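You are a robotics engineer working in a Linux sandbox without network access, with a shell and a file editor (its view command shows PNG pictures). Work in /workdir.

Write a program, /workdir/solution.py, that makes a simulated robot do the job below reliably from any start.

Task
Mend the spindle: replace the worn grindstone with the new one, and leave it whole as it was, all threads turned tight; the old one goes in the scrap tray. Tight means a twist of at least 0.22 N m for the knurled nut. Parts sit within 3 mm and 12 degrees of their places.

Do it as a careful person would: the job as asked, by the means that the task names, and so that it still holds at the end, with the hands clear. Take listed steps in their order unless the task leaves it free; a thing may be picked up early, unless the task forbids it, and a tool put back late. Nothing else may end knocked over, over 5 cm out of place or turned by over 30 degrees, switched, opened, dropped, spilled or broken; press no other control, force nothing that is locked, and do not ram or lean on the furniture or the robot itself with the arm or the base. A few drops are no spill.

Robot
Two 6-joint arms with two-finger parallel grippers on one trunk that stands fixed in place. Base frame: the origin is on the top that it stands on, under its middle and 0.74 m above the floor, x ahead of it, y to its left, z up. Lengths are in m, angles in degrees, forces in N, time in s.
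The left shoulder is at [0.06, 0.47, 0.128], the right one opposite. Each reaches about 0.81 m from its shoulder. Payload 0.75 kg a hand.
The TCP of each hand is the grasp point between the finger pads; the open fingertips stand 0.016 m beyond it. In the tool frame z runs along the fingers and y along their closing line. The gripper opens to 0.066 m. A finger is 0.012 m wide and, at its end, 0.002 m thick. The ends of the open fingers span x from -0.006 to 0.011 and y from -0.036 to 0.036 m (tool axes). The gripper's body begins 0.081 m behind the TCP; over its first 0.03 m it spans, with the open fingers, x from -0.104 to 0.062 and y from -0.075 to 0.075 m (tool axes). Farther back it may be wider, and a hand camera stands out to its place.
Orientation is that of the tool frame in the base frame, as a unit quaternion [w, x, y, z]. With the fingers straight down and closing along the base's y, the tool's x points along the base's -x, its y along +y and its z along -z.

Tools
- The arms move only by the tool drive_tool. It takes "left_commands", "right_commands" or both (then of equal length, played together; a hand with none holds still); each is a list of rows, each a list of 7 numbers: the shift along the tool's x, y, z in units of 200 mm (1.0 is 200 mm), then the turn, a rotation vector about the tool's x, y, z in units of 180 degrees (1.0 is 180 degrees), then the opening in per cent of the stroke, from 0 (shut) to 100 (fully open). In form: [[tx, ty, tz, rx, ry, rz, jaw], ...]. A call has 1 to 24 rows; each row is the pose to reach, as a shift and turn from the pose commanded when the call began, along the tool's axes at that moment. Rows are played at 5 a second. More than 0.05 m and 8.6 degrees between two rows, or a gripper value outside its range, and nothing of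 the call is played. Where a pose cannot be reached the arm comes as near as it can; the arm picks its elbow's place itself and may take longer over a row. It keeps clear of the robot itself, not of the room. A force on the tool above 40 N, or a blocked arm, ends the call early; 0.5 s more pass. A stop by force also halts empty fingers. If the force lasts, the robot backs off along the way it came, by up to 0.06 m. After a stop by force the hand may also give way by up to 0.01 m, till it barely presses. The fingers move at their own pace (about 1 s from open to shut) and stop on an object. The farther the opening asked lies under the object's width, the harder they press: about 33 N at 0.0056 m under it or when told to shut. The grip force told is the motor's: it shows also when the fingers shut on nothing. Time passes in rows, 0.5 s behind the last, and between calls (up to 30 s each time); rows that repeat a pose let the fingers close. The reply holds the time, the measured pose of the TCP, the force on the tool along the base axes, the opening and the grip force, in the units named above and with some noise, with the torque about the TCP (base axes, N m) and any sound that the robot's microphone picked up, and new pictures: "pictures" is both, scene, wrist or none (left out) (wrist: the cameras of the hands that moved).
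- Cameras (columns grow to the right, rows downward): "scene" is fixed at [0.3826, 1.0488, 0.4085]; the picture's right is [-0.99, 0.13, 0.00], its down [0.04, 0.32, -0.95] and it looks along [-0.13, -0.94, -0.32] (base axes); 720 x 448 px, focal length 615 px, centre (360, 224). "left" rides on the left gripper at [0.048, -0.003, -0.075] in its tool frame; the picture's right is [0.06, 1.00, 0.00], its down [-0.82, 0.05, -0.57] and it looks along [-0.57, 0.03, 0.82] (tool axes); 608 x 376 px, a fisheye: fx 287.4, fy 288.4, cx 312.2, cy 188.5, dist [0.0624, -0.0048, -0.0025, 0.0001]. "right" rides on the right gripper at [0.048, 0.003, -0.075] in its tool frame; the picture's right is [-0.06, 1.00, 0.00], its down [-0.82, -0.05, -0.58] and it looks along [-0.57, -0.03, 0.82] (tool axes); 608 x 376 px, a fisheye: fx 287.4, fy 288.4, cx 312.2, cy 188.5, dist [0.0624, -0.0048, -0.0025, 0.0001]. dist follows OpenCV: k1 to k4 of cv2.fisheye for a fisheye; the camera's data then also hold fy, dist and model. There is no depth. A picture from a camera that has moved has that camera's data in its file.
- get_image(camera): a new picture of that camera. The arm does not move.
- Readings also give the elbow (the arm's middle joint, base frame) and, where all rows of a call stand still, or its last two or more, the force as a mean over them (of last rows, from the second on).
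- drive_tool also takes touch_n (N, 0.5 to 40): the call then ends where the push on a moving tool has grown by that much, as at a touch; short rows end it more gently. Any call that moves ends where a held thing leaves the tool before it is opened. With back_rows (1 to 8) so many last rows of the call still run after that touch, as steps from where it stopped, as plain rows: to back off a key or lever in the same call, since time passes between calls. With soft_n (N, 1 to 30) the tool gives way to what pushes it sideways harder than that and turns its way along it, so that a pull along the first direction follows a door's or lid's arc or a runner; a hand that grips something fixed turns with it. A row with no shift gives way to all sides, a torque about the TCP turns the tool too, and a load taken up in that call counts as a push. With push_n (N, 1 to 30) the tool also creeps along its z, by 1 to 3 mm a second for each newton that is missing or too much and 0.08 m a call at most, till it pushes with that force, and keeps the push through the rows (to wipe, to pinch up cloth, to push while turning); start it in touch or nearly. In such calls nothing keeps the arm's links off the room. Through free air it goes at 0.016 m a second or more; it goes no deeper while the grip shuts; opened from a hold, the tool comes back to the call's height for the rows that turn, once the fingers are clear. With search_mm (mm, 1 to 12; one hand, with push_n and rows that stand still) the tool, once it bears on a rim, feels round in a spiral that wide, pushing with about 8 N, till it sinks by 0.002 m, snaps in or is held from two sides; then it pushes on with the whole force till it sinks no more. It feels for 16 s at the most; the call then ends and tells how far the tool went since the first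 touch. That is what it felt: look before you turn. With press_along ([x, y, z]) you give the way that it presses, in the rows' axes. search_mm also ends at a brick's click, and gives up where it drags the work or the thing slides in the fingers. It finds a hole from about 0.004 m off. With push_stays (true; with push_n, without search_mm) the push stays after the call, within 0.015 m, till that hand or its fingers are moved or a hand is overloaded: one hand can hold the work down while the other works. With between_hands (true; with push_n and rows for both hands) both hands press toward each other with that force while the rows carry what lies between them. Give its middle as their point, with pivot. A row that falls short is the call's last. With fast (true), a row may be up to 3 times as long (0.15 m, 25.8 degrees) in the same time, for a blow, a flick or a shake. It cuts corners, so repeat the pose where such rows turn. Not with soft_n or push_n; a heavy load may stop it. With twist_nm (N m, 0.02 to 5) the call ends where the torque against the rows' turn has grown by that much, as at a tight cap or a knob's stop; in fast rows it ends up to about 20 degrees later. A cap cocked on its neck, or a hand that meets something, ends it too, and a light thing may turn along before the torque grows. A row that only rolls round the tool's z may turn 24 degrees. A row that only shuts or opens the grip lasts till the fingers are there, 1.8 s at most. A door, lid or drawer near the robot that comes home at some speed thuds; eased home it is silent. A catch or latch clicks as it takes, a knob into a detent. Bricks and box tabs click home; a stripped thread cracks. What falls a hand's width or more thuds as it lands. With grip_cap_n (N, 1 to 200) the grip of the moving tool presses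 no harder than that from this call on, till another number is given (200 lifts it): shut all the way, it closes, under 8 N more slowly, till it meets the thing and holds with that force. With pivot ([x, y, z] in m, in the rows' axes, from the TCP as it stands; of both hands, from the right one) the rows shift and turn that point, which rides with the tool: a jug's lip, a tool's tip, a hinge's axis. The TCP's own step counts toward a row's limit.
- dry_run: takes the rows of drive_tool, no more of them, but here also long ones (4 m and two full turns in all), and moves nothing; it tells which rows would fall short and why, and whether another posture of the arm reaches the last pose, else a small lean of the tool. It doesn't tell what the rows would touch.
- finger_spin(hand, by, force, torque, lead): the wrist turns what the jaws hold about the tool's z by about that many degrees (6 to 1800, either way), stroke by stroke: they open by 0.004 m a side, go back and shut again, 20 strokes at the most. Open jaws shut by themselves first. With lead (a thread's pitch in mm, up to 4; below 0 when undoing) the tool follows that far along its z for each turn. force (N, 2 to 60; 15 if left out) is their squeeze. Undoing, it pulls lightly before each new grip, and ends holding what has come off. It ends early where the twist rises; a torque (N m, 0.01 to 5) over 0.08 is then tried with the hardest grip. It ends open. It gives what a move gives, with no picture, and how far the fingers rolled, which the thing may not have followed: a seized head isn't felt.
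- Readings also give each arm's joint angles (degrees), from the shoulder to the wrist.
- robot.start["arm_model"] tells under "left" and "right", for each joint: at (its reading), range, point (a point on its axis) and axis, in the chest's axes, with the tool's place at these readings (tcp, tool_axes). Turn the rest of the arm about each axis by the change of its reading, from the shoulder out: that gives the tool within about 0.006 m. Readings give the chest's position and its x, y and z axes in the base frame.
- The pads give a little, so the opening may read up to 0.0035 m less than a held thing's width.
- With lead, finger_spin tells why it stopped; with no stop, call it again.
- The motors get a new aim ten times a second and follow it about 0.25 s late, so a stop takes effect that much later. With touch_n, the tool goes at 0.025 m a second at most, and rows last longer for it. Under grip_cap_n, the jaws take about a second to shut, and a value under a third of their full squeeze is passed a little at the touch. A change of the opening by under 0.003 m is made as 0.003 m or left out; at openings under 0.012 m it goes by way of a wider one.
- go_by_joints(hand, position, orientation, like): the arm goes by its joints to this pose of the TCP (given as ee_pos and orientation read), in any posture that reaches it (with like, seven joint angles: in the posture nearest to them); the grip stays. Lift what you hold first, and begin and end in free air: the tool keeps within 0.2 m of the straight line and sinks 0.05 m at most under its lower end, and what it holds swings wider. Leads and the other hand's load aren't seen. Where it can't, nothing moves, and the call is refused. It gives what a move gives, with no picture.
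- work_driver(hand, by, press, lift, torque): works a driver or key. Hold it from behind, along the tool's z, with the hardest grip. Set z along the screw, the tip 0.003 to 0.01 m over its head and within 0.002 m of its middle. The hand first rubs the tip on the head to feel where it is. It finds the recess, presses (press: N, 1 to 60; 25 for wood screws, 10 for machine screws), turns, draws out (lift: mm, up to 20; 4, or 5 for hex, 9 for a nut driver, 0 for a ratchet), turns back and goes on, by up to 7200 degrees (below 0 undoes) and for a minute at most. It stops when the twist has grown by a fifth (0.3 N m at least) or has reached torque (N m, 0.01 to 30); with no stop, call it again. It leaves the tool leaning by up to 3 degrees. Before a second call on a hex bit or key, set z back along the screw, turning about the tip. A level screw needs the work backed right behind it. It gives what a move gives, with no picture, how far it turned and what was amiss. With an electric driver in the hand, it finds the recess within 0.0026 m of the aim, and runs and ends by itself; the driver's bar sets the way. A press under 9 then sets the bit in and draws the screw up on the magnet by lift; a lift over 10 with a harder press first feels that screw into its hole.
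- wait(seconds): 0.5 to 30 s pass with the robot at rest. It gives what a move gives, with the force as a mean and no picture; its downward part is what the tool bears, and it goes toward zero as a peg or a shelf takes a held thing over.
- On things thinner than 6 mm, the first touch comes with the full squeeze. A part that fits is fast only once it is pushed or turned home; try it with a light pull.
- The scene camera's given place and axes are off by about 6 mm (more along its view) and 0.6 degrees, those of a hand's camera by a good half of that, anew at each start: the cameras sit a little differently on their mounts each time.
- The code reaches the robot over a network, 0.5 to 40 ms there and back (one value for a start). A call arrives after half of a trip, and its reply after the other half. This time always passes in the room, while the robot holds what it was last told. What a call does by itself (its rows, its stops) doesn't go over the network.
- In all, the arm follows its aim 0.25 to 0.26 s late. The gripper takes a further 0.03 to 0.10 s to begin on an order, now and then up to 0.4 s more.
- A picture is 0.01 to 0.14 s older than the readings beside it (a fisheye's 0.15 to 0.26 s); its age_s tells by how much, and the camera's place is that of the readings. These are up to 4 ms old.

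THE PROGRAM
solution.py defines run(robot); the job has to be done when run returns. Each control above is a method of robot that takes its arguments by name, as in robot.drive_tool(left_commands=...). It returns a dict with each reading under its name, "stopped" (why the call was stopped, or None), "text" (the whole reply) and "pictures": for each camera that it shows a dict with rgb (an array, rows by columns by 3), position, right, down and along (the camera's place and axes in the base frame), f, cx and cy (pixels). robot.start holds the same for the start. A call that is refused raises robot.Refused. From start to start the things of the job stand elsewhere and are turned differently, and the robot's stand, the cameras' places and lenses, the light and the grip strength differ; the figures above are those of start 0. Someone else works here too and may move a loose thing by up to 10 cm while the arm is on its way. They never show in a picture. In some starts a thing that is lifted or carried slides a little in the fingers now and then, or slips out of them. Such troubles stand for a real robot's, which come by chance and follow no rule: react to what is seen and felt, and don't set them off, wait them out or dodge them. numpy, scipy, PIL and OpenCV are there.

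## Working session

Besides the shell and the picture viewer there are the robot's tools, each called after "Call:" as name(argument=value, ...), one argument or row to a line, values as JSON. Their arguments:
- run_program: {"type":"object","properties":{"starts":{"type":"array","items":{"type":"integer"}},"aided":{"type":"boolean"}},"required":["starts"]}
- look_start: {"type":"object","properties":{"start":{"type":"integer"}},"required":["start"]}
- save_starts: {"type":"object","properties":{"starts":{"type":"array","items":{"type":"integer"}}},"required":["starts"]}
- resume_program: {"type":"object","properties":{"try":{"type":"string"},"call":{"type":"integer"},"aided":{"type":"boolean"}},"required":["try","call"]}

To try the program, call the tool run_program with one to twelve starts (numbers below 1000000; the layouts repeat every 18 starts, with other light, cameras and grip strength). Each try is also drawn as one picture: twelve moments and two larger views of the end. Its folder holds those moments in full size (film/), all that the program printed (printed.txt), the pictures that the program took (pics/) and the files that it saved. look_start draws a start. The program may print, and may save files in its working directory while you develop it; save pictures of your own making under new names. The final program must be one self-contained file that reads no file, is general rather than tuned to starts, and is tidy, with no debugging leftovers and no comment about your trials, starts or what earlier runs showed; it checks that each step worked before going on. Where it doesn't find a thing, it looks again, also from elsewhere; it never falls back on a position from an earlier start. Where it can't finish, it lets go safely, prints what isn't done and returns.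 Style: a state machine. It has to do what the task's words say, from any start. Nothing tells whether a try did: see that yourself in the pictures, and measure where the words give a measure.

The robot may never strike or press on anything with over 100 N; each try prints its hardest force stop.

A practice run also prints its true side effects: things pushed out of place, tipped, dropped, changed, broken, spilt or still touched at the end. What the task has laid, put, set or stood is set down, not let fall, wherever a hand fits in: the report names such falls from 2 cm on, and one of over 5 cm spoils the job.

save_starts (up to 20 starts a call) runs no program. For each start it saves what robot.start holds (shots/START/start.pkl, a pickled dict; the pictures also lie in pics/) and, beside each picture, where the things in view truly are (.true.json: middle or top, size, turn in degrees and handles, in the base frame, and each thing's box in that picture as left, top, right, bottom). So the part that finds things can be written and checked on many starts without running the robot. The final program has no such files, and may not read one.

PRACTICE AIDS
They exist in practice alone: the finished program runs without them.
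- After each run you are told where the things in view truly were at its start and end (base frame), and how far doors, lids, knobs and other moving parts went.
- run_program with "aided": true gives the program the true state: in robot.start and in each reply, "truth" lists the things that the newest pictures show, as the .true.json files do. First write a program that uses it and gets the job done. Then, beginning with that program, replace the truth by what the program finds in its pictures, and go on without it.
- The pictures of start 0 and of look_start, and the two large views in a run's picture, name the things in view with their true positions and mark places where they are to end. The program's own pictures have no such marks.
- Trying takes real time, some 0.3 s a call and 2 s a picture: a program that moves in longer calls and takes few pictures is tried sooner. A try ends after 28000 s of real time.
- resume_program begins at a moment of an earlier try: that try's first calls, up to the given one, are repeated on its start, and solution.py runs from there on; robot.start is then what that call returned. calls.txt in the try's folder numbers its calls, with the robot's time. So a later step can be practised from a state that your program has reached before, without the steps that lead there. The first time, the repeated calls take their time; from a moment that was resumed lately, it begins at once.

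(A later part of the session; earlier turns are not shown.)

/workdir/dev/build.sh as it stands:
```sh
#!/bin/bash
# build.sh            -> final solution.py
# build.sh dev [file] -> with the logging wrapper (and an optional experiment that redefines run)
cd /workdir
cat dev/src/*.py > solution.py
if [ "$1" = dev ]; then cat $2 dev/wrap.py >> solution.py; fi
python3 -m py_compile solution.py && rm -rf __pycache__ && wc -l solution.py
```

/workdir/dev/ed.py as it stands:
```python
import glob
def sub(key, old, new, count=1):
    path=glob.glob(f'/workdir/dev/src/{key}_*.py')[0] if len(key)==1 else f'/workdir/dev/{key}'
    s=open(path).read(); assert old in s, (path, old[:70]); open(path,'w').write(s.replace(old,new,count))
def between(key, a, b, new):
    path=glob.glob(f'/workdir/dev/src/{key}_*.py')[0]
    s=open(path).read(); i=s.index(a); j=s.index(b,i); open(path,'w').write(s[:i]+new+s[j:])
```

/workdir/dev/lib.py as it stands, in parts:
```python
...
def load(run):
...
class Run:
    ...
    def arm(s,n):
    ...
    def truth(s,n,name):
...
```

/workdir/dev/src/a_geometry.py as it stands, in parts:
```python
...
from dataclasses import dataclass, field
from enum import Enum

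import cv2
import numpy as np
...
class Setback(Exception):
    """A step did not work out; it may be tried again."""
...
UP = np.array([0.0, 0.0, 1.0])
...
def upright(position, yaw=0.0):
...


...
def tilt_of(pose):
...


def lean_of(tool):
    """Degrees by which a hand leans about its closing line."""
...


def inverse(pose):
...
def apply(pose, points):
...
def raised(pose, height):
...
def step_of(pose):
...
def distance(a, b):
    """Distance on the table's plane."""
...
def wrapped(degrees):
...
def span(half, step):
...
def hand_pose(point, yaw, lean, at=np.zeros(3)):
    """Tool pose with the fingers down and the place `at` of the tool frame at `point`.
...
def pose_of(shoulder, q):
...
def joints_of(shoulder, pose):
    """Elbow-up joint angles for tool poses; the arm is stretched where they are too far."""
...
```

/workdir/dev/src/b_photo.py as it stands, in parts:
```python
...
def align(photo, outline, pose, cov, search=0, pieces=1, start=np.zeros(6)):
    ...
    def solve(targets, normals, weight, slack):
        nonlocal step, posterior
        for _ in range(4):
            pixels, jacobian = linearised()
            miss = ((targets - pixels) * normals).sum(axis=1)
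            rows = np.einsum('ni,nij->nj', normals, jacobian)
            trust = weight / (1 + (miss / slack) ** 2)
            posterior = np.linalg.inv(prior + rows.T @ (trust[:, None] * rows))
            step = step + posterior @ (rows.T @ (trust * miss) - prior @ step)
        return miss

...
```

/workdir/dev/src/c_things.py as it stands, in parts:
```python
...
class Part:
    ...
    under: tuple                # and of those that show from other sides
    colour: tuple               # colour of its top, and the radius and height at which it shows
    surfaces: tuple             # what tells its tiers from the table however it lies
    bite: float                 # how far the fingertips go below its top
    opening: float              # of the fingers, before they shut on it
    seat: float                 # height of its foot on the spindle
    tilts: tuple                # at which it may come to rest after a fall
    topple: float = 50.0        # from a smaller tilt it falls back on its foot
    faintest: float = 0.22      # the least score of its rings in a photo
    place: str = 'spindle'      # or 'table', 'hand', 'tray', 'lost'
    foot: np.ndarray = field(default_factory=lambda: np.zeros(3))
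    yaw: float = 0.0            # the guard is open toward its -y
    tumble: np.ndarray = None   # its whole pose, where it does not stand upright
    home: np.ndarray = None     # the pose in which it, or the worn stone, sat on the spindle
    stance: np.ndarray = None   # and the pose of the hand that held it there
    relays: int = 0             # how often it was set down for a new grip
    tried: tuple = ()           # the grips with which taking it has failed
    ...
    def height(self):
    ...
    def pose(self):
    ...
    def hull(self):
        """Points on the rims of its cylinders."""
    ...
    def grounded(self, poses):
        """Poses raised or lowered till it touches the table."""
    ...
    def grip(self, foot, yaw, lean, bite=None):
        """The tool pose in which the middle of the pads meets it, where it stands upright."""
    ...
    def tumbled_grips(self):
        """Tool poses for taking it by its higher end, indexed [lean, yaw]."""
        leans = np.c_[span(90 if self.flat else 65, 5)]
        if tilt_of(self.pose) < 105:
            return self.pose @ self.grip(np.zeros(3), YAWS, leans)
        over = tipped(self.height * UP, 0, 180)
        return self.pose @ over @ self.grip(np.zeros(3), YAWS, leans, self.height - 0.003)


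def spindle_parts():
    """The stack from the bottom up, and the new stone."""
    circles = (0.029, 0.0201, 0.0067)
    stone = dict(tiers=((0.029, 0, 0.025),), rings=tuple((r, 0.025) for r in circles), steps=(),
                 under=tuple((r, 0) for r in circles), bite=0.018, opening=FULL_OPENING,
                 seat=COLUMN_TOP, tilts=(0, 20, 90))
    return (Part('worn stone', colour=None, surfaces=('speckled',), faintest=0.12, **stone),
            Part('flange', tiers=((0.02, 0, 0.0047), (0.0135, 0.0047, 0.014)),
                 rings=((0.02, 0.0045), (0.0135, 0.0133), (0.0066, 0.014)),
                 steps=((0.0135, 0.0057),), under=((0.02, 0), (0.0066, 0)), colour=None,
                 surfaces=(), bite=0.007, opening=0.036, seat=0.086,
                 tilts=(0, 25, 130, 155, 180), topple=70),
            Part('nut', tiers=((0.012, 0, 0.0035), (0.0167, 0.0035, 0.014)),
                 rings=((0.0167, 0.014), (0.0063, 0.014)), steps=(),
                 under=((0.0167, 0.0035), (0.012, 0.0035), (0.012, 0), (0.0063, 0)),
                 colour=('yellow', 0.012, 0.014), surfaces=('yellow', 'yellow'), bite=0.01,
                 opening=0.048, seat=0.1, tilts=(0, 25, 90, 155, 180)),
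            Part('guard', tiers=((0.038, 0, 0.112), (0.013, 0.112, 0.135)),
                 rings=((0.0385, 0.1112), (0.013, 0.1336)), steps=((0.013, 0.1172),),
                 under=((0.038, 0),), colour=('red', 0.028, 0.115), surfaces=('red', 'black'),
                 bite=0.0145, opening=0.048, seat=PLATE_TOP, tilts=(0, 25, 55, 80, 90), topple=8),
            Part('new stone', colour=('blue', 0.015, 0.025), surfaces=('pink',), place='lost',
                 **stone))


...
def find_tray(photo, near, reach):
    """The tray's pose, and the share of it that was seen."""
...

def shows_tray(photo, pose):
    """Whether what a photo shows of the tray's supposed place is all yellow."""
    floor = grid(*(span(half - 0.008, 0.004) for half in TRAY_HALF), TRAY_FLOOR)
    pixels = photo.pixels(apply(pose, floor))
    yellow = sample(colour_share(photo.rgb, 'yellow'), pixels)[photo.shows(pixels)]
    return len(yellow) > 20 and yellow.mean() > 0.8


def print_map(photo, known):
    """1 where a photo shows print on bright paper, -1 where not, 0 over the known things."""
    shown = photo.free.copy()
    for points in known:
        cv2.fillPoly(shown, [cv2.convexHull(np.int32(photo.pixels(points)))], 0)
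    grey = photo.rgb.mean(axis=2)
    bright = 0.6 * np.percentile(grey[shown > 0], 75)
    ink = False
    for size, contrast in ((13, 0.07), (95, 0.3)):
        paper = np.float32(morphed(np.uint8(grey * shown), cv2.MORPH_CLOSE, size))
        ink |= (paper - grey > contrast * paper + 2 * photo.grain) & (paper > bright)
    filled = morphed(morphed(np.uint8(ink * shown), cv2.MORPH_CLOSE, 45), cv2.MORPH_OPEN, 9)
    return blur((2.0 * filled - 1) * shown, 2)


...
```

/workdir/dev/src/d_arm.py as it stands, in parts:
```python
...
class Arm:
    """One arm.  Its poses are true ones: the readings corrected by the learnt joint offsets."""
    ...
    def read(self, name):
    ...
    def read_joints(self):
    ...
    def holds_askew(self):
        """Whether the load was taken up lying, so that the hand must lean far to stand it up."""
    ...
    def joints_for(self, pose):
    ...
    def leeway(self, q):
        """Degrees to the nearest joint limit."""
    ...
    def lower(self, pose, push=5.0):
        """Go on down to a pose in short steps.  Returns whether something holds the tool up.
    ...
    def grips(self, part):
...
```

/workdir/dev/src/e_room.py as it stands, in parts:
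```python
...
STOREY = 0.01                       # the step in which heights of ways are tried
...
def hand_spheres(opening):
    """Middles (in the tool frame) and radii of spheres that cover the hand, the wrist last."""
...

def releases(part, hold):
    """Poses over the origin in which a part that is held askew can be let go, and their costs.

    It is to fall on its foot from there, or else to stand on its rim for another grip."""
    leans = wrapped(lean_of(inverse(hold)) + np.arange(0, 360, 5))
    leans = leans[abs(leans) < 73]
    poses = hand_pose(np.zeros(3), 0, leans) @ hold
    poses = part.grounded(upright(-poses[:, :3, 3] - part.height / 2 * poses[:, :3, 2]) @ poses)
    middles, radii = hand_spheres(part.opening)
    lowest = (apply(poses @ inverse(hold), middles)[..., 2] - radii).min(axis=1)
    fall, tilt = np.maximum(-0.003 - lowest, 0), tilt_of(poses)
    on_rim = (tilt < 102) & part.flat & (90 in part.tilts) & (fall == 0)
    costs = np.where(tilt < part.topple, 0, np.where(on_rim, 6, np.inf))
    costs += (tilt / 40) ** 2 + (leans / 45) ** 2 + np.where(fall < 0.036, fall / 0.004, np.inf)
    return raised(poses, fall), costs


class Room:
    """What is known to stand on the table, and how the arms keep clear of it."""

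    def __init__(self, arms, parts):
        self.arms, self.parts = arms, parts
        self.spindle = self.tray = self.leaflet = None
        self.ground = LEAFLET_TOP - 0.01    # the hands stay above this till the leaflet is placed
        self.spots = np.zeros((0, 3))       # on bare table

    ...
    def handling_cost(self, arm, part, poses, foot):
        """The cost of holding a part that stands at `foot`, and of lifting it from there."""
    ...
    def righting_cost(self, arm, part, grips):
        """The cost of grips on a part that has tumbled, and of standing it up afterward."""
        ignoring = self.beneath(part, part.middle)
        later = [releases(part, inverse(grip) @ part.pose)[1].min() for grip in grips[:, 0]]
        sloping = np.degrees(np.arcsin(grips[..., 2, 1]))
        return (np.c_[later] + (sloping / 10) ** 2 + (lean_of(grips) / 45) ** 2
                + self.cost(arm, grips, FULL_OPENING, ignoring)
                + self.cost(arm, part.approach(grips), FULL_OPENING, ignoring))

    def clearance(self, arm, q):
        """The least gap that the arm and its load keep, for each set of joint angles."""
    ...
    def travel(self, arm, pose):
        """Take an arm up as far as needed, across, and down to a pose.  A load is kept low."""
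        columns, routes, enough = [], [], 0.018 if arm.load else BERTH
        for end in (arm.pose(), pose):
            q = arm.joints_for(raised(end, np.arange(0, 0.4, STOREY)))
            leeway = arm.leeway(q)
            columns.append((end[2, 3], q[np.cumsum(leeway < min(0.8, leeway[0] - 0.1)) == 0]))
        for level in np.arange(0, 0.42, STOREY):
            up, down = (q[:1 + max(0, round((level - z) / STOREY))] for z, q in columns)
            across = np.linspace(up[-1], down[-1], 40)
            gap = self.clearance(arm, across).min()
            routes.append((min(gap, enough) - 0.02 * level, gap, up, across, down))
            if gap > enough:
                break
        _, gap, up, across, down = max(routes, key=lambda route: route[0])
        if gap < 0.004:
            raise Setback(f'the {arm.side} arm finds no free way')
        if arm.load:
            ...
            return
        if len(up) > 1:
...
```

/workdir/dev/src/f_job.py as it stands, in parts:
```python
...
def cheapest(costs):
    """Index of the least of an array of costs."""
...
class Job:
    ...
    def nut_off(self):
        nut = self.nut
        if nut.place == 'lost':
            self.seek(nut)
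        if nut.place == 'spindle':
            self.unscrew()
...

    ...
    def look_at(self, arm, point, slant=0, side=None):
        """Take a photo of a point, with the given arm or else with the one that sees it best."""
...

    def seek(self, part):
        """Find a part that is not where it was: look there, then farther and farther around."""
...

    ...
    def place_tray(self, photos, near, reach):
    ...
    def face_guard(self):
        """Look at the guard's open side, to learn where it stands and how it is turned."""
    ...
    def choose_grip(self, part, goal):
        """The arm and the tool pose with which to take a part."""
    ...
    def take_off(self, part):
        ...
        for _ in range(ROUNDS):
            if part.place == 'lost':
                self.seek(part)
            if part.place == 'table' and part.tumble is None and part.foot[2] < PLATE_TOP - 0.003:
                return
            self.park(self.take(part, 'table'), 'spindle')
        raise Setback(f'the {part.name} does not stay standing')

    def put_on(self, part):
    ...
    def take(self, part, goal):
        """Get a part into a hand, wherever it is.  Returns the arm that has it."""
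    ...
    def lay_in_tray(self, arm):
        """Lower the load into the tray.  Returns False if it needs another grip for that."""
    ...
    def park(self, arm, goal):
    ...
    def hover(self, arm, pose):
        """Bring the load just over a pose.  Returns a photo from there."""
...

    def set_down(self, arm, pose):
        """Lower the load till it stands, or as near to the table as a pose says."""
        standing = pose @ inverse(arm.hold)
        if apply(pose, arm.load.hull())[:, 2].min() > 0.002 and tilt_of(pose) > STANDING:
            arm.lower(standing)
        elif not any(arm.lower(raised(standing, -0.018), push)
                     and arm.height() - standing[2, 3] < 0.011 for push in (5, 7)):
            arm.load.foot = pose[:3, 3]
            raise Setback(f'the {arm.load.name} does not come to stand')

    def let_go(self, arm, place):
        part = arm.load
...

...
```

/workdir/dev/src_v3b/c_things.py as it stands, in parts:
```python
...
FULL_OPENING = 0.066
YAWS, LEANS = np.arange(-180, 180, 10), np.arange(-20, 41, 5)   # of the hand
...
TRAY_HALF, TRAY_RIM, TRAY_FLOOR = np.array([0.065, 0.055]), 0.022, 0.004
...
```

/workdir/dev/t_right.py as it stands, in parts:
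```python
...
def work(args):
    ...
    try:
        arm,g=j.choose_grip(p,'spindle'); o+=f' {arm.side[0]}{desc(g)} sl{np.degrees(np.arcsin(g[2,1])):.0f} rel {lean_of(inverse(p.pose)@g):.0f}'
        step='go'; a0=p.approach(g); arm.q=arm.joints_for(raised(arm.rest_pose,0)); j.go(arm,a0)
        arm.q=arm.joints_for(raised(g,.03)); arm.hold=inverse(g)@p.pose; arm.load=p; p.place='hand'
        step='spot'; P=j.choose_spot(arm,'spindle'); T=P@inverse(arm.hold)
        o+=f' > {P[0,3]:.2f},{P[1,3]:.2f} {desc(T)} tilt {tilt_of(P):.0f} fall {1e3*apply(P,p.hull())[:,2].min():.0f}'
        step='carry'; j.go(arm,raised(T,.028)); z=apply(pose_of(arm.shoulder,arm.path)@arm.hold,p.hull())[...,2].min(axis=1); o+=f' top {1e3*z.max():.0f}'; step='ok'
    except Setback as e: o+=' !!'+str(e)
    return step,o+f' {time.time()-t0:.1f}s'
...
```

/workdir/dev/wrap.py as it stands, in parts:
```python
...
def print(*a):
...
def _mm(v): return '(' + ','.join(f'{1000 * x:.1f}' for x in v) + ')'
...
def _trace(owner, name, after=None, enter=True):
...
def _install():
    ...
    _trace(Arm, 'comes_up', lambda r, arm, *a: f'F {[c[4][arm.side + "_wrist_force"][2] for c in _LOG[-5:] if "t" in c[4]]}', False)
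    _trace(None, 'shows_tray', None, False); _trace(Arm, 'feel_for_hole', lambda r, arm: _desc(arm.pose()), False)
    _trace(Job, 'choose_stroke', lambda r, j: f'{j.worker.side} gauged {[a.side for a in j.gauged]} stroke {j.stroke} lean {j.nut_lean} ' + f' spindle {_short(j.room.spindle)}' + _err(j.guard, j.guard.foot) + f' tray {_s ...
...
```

```bash
cd /workdir; cat > /tmp/e.py <<'E'
import sys; sys.path.insert(0,'/workdir/dev')
from ed import *
between('e','def releases(','class Room:','''def releases(part, hold):
    """Poses over the origin in which a part that is held askew can be let go, and their costs.

    It is to fall on its foot from there, or else to rest on its rim or head for another grip."""
    leans = wrapped(lean_of(inverse(hold)) + np.arange(0, 360, 2.5))
    leans = leans[abs(leans) < 84]
    poses = hand_pose(np.zeros(3), 0, leans) @ hold
    poses = part.grounded(upright(-poses[:, :3, 3] - part.height / 2 * poses[:, :3, 2]) @ poses)
    middles, radii = hand_spheres(part.opening)
    spare = (apply(poses @ inverse(hold), middles)[..., 2] - radii)[:, radii > 0.02].min(axis=1)
    tilt = tilt_of(poses)
    costs = np.where(tilt < part.topple, 3 * (tilt / part.topple) ** 2, np.inf)
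    for rest, cost in ((part.on_rim, 6), (180, 25)) if part.flat else ():
        costs = np.minimum(costs, cost + ((tilt - rest) / 4) ** 2)
    return poses, np.where(spare > 0.004, costs + (leans / 45) ** 2, np.inf)


''')
sub('e',"""        sloping = np.degrees(np.arcsin(grips[..., 2, 1]))
        return (np.c_[later] + (sloping / 10) ** 2 + (lean_of(grips) / 45) ** 2
""","""        sloping, lean = np.degrees(np.arcsin(grips[..., 2, 1])), lean_of(grips)
        return (np.c_[later] + (sloping / 10) ** 2 + np.where(lean < 43, (lean / 45) ** 2, np.inf)
""")
sub('c',"    faintest: float = 0.22 ","    on_rim: float = 90.0        # its tilt where it rests on its rim\n    faintest: float = 0.22 ")
sub('c',"topple=70)","topple=60, on_rim=124)")
sub('c',"span(90 if self.flat else 65, 5)","span(90 if self.flat else 80, 5)")
between('f','    def set_down(','    def let_go(','''    def set_down(self, arm, pose):
        """Lower the load till it stands."""
        standing = pose @ inverse(arm.hold)
        if not any(arm.lower(raised(standing, -0.018), push)
                   and arm.height() - standing[2, 3] < 0.011 for push in (5, 7)):
            arm.load.foot = pose[:3, 3]
            raise Setback(f'the {arm.load.name} does not come to stand')

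''')
s=open('/workdir/dev/t_right.py').read()
s=s.replace("    try:\n        arm,g=j.choose_grip","    try:\n      for _ in range(4):\n        arm,g=j.choose_grip").replace("step='ok'\n","""step='ok' if tilt_of(P)<p.topple else 'rounds'
        if step=='ok': break
        p.put(P); p.place='table'; arm.load=None; o+=' ||'
""").replace(" fall {1e3*apply(P,p.hull())[:,2].min():.0f}","")
open('/workdir/dev/t_right.py','w').write(s)
E
python3 /tmp/e.py; cd dev; export OMP_NUM_THREADS=1 OPENBLAS_NUM_THREADS=1; time python3 t_right.py gd 85 54; time python3 t_right.py nt 180; python3 -c "
import pickle; s=pickle.load(open('/workdir/shots/100/start.pkl','rb')); print(s['arm_model']['left']['range'])"
```

```text
 8 at 0.12,0.28 to  130 !!no pose within reach is clear of the things around 0.1s
11 at 0.06,0.23 to  150 !!no pose within reach is clear of the things around 0.1s
 3 at 0.19,-0.17 to  160 !!no pose within reach is clear of the things around 0.1s
 6 at 0.18,-0.06 to  150 !!no pose within reach is clear of the things around 0.1s
11 at 0.17,-0.09 to  150 !!no pose within reach is clear of the things around 0.1s
14 at 0.18,0.08 to  -20 r160/-15 sl-0 rel 70 !!the right arm finds no free way 0.3s
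Counter({'ok': 48, 'grip': 5, 'go': 1})
 0 at 0.10,0.06 to    0 l-180/-35 sl0 rel 145 > 0.36,0.51 130/47 tilt 98 top 124 || l-50/23 sl0 rel -75 > 0.36,0.50 -50/-50 tilt 25 top 40 6.5s
 1 at 0.31,0.35 to    0 l40/-40 sl-0 rel 140 > 0.52,0.29 50/47 tilt 93 top 105 || l50/-18 sl0 rel 75 > 0.50,0.30 40/47 tilt 28 top 40 6.1s
 2 at 0.30,0.07 to    0 l-140/-40 sl0 rel 140 > 0.39,0.24 10/47 tilt 93 top 80 || l10/-8 sl0 rel 85 > 0.38,0.24 10/47 tilt 38 top 48 6.6s
 3 at 0.27,0.07 to    0 l-20/40 sl0 rel -140 > 0.28,0.05 -120/-50 tilt 90 top 30 || r60/-0 sl-0 rel 90 > 0.28,0.04 -30/47 tilt 43 top 38 10.8s
 4 at 0.27,0.08 to    0 !!no pose within reach is clear of the things around 0.2s
 5 at 0.32,-0.01 to    0 l-30/-40 sl0 rel 140 > 0.36,0.51 70/48 tilt 92 top 85 || l70/-12 sl0 rel 80 > 0.36,0.50 70/47 tilt 33 top 38 7.5s
 6 at 0.05,0.21 to    0 l-170/-40 sl0 rel 140 > 0.36,0.23 80/47 tilt 93 top 40 || l80/-12 sl-0 rel 80 > 0.36,0.22 70/47 tilt 33 top 40 8.3s
 7 at 0.18,0.37 to    0 !!no pose within reach is clear of the things around 0.1s
 8 at 0.15,0.37 to    0 !!no pose within reach is clear of the things around 0.1s
 9 at 0.25,-0.00 to    0 r90/-45 sl-0 rel 135 > 0.19,-0.04 -40/45 tilt 90 top 80 || r-40/-0 sl0 rel 90 > 0.18,-0.04 -40/47 tilt 43 top 48 8.3s
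10 at 0.38,0.14 to    0 l-80/-40 sl0 rel 140 > 0.36,0.51 70/47 tilt 92 top 58 || l70/-12 sl-0 rel 80 > 0.36,0.50 70/47 tilt 33 top 38 4.0s
11 at 0.29,0.23 to    0 l100/-40 sl-0 rel 140 > 0.28,0.49 90/48 tilt 93 top 56 || l-90/27 sl-0 rel -65 > 0.32,0.16 -70/-45 tilt 20 top 54 4.2s
12 at 0.30,0.30 to    0 l-170/-40 sl0 rel 140 > 0.36,0.51 130/47 tilt 93 top 120 || l-50/22 sl-0 rel -70 > 0.36,0.50 -50/-50 tilt 20 top 40 6.3s
13 at 0.31,-0.19 to    0 l-80/-40 sl0 rel 140 > 0.33,-0.02 40/47 tilt 92 top 60 || r40/-7 sl-0 rel 85 > 0.32,-0.04 -10/47 tilt 38 top 41 5.1s
14 at 0.19,-0.02 to    0 l-80/-40 sl0 rel 140 > 0.36,0.51 70/47 tilt 92 top 105 || l70/-12 sl-0 rel 80 > 0.36,0.50 70/47 tilt 33 top 38 4.6s
15 at 0.08,-0.09 to    0 r170/-40 sl-0 rel 140 > 0.30,0.01 -70/47 tilt 93 top 40 || l-70/-12 sl0 rel 80 > 0.26,0.02 10/47 tilt 33 top 39 4.8s
16 at 0.37,0.26 to    0 l70/35 sl-0 rel -145 > 0.36,0.51 -50/-50 tilt 95 top 49 || l-50/25 sl0 rel -70 > 0.36,0.50 -50/-50 tilt 20 top 40 3.9s
17 at 0.32,-0.21 to    0 !!no pose within reach is clear of the things around 0.1s
Counter({'ok': 14, 'grip': 4})
[[-175.0, 175.0], [-104.0, 70.0], [0.0, 0.0], [2.0, 178.0], [-175.0, 175.0], [-105.0, 126.0], [-175.0, 175.0]]
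real	2m26.750s
user	4m4.217s
sys	0m18.356s

real	0m59.008s
user	1m44.332s
sys	0m5.810s
```

```bash
cd /workdir/dev; cat > /tmp/t.py <<'E'
import sys; sys.path.insert(0,'/workdir/dev')
from t_right import *
old=Room.travel
def travel(self,arm,pose):
    try: old(self,arm,pose)
    except Setback:
        print('from',np.degrees(arm.joints_for(arm.pose())).round(), 'to', np.degrees(arm.joints_for(pose)).round())
        q=arm.joints_for(raised(pose,np.arange(0,.3,.02))); print(np.c_[np.degrees(q).round(),arm.leeway(q).round(1),1e3*self.clearance(arm,q)])
        raise
Room.travel=travel
print(work((14,'gd',85,50))); print(work((14,'gd',85,32)));print(work((14,'gd',85,14)))
E
python3 /tmp/t.py; cat > /tmp/t2.py <<'E'
exec(open('/workdir/dev/lib.py').read())
for name in ('034_start102','035_start100'):
    for l in open(glob.glob(f'/workdir/runs/{name}/out.txt')[0]):
        if 'turn_over' in l or 'turn ' in l: print(l.strip())
E
python3 /tmp/t2.py; grep -v fit_part /workdir/runs/034_start102/out.txt | awk '$1>=150 && $1<=166' | cut -c1-150;  grep -v fit_part /workdir/runs/035_start100/out.txt | awk '$1>=300 && $1<=312' | cut -c1-150
```

```text
from [ 12. -19.  91.  -0. 108.  12.] to [ 65.  48.  36.  15.  97. -93.]
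[[ 65.      48.      36.      15.      97.     -93.      11.4     17.6871]
 [ 65.      50.      30.      15.     101.     -92.       6.5     37.6871]
 [ 65.      54.      17.      16.     109.     -89.      -6.2     31.3378]
 [ 65.      55.      11.      16.     114.     -88.     -12.      31.4755]
 [ 65.      53.      11.      17.     115.     -88.     -12.      35.0184]
 [ 65.      52.      11.      17.     117.     -87.     -12.      39.5222]
 [ 65.      50.      11.      17.     119.     -86.     -12.      44.1508]
 [ 65.      49.      11.      17.     120.     -86.     -12.      48.8775]
 [ 65.      47.      11.      18.     122.     -85.     -12.      46.4916]
 [ 65.      46.      11.      18.     123.     -85.     -12.      43.9986]
 [ 65.      44.      11.      18.     124.     -84.     -12.      41.4902]
 [ 65.      43.      11.      18.     126.     -84.     -12.      38.976 ]
 [ 65.      42.      11.      19.     127.     -83.     -12.      36.4648]
 [ 65.      40.      11.      19.     128.     -83.     -12.      33.9642]
 [ 65.      39.      11.      19.     129.     -82.     -12.      31.4807]]
('go', '14 at 0.18,0.08 to  -20 r160/-15 sl-0 rel 70 !!the right arm finds no free way 0.3s')
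('ok', '14 at 0.34,0.32 to  150 l-30/-15 sl-0 rel 70 > 0.24,0.36 60/70 tilt 0 top 59 3.5s')
('ok', '14 at 0.06,0.12 to   30 l-150/-15 sl-0 rel 70 > 0.24,0.36 80/70 tilt 0 top 180 3.5s')
161  240.8 turn_over nut 1.2082767913047125 right (217.6,29.5,21.0) y-110/l40
return np.where(possible, (angle_between(poses, part.stance) / 4.5) ** 2, np.inf)
282  356.7 turn_over new stone 1.3847927955569188 right (218.3,-5.9,17.9) y-110/l40
 150  230.9   travel . left (218.4,37.9,48.4) y-130/l0 = None miss (-0.1,-1.6,3.2)
 151  230.9   check_hold left nut = . hold (2.4,0.2,20.9) w 0.033 tip 0.3 err(6.2,3.9,2.8) tilt 0 yaw 84.0
 151  230.9   set_down left (220.0,40.0,0.0)@-130
 159  237.0    lower left (218.2,38.3,2.9) y-130/l0 5 = True miss (0.7,-1.7,21.2) F [1.2, -1.9, 6.0]
 161  240.8   let_go left table = None 
 161  240.8 turn_over nut 1.2082767913047125 right (217.6,29.5,21.0) y-110/l40
 164  247.0 travel . left (300.0,420.0,325.0) y-0/l-0 = None miss (-3.3,-1.5,6.0)
 164  247.0 recover 
 166  249.8 flange_off 
 166  249.8  take flange table
 166  249.8   choose_grip flange table = (left, -60, 0) 
 166  249.8   take_hold left flange -60 0
 301  378.8 lower right (218.3,-5.9,17.9) y-110/l40 = False miss (0.3,-0.5,-0.1) F [0.0, 0.3, 2.5]
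 302  379.9 width 0.0568
 303  381.2 recover 
 304  382.4 park right table
 304  382.4  choose_spot right table = (180.0,60.0,0.0)@60 
 307  397.6  travel . right (181.6,53.9,48.7) y-80/l40 = None miss (-1.2,2.5,7.7)
 308  397.6  check_hold right new stone = . hold (-11.5,0.1,16.7) w 0.0568 tip 3.0 err(5.5,-7.3,-2.8) tilt 2 yaw 151.0
 308  397.6  set_down right (180.0,60.0,0.0)@60
```

```bash
cd /workdir; cat > /tmp/e.py <<'E'
import sys; sys.path.insert(0,'/workdir/dev')
from ed import *
sub('e',"""        for level in np.arange(0, 0.42, STOREY):
            up, down = (q[:1 + max(0, round((level - z) / STOREY))] for z, q in columns)
            across = np.linspace(up[-1], down[-1], 40)
            gap = self.clearance(arm, across).min()
            routes.append((min(gap, enough) - 0.02 * level, gap, up, across, down))
""","""        for arch, level in product((0, 0.2, 0.45), np.arange(0, 0.42, STOREY)):
            up, down = (q[:1 + max(0, round((level - z) / STOREY))] for z, q in columns)
            across = np.linspace(up[-1], down[-1], 40)
            across[:, 1] -= arch * np.sin(np.linspace(0, np.pi, 40))
            gap = self.clearance(arm, across).min()
            routes.append((min(gap, enough) - 0.02 * (level + arch), gap, up, across, down))
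""")
sub('e',"        \"\"\"Take an arm up as far as needed, across, and down to a pose.  A load is kept low.\"\"\"",
 "        \"\"\"Take an arm up as far as needed, across, and down to a pose.  A load is kept low.\n\n        Where the arm cannot rise enough at the ends, the shoulder arches the way across.\"\"\"")
sub('a',"from enum import Enum\n","from enum import Enum\nfrom itertools import product\n")
sub('f',"""            if part.place == 'lost':
                self.seek(part)
            if part is self.guard and part.home is not None:
                self.face_guard()
            arm, grip = self.choose_grip(part, goal)
            part.tried += (grip,)
""","""            self.seek_lost()
            if part is self.guard and part.home is not None:
                self.face_guard()
            try:
                arm, grip = self.choose_grip(part, goal)
            except Setback:
                if part is self.guard or distance(part.middle, self.guard.middle) > 0.2:
                    raise
                self.park(self.take(self.guard, 'table'), 'spindle')
                continue
            part.tried += (grip,)
""")
sub('f',"""    def seek(self, part):""","""    def seek_lost(self):
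        for part in self.parts:
            if part.place == 'lost':
                self.seek(part)

    def seek(self, part):""")
sub('f',"""            if part.place == 'lost':
                self.seek(part)
            if part.place == 'table' and""","""            self.seek_lost()
            if part.place == 'table' and""")
sub('f',"""        if part.place == 'lost':
            self.seek(part)
        if part.place != 'spindle' or""","""        self.seek_lost()
        if part.place != 'spindle' or""")
sub('f',"""        if nut.place == 'lost':
            self.seek(nut)
""","""        self.seek_lost()
""",2)
E
python3 /tmp/e.py; python3 /tmp/t.py | tail -3; grep -n "def lay_in_tray" -A20 dev/src/f_job.py
```

```text
('ok', '14 at 0.18,0.08 to  -20 r160/-15 sl-0 rel 70 > 0.10,0.22 -60/70 tilt 0 top 109 3.9s')
('ok', '14 at 0.34,0.32 to  150 l-30/-15 sl-0 rel 70 > 0.24,0.36 60/70 tilt 0 top 59 3.5s')
('ok', '14 at 0.06,0.12 to   30 l-150/-15 sl-0 rel 70 > 0.24,0.36 80/70 tilt 0 top 180 4.4s')
620:    def lay_in_tray(self, arm):
621-        """Lower the load into the tray.  Returns False if it needs another grip for that."""
622-        room = self.room
623-        for look in (False, True):
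624-            if look:
625-                self.place_tray([self.look_at(arm, room.tray[:3, 3])], room.tray[:2, 3], 0.15)
626-            foot = room.tray[:3, 3] + TRAY_FLOOR * UP
627-            poses = upright(foot, YAWS)
628-            costs = room.handling_cost(arm, arm.load, poses @ inverse(arm.hold), foot)
629-            if costs.min() > arm.load.relay_cost + 1:
630-                return False
631-        pose = poses[cheapest(costs)]
632-        if not shows_tray(self.hover(arm, pose), room.tray):
633-            raise Setback('the tray is not under the hand')
634-        self.set_down(arm, pose)
635-        return True
636-
637-    def park(self, arm, goal):
638-        pose = self.choose_spot(arm, goal)
639-        self.hover(arm, pose)
640-        self.set_down(arm, pose)
```

```bash
cd /workdir; cat > /tmp/e.py <<'E'
import sys; sys.path.insert(0,'/workdir/dev')
from ed import *
between('f','    def lay_in_tray(','    def park(','''    def lay_in_tray(self, arm):
        """Lower the load into the tray.  Returns False if it needs another grip for that."""
        room = self.room
        for _ in range(5):
            foot = room.tray[:3, 3] + TRAY_FLOOR * UP
            poses = upright(foot, YAWS)
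            costs = room.handling_cost(arm, arm.load, poses @ inverse(arm.hold), foot)
            if costs.min() > arm.load.relay_cost + 1:
                return False
            pose = poses[cheapest(costs)]
            seen, share = find_tray(self.hover(arm, pose), foot, 0.12)
            if share < 0.25:
                self.place_tray([self.look_at(arm, foot)], foot, 0.2)
            elif distance(seen[:3, 3], foot) > 0.012:
                room.tray = seen
            else:
                self.set_down(arm, pose)
                return True
        raise Setback('the tray is not under the hand')

''')
between('c','def shows_tray(','def print_map(','')
sub('wrap.py',"_trace(None, 'shows_tray', None, False)","_trace(None, 'find_tray', lambda r, *a: 'true ' + _mm(SPY.truth['scrap tray']['centre']) if 'scrap tray' in SPY.truth else '', False)")
E
python3 /tmp/e.py; cat > dev/x5.py <<'E'


_plain_run = run
def run(robot):
    """the real flow, with drops injected while parts are carried"""
    rng = np.random.default_rng(int(robot.start['left_ee_pos'][0] * 1e4) + int(robot.start['right_ee_pos'][1] * -1e4))
    plain = Arm.drive
    todo = {name: int(rng.integers(0, 2)) for name in DROPS}
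    def drive(arm, aims, **o):
        if arm.load and arm.load.name in todo and len(aims) > 8 and not arm.holds_askew() and _sys._getframe(2).f_code.co_name == 'travel':
            poses = pose_of(arm.shoulder, np.asarray(aims)); z = (poses @ arm.hold)[:, 2, 3]
            ks = np.nonzero(z[:-2] > 0.07)[0]
            if len(ks):
                todo[arm.load.name] -= 1
                if todo[arm.load.name] < 0:
                    del todo[arm.load.name]; k = rng.choice(ks)
                    _bi.print(SPY.n, 'INJECT', arm.load.name); print('INJECT', arm.load.name)
                    if k > 8: plain(arm, aims[:k - 6]); poses = poses[k - 6:]; k = 6
                    poses = poses[:k + 3]; base = inverse(pose_of(arm.shoulder, arm.aim))
                    steps = np.array([step_of(base @ p) for p in poses])
                    jaw = np.where(np.arange(len(steps)) >= k, min(100, 100 * (arm.load.width + 0.004) / FULL_OPENING), 0)
                    arm.reading = robot.drive_tool(**{arm.side + '_commands': np.c_[steps[:, 3:] / .2, steps[:, :3] / np.pi, jaw].tolist()})
                    arm.aim = joints_of(arm.shoulder, poses[-1]) if not arm.reading['stopped'] else arm.read_joints()
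                    raise Setback('injected drop')
        return plain(arm, aims, **o)
    Arm.drive = drive
    _plain_run(robot)
DROPS = ('guard', 'nut', 'flange', 'new stone')
E
dev/build.sh dev dev/x5.py; cd dev; python3 t_plan.py 0 3
```

```text
2184 solution.py
 0 h1.6 stroke 160..440/0 G:l-60/-0>(0.24,0.36) N:l80/-0>(0.38,0.24) F:l-60/-0>(0.54,0.32) wor:l-60/5[0.1/2.4] new:l-0/5[0.0] fla:l-10/-0[0.0] nut:l50/-0[0.0] gua:l-0/-0[0.0] 1.2s
 3 h1.6 stroke -70..40/20 G:r-10/15>(0.28,-0.14) N:r40/20>(0.28,0.04) F:r-10/15>(0.28,-0.32) wor:r10/15[0.5/2.4] new:l-60/-0>(0.38,0.02)r-180/15[0.0] fla:r20/15[0.0] nut:r-30/20[0.0] gua:r10/15[0.0] 5.4s
```

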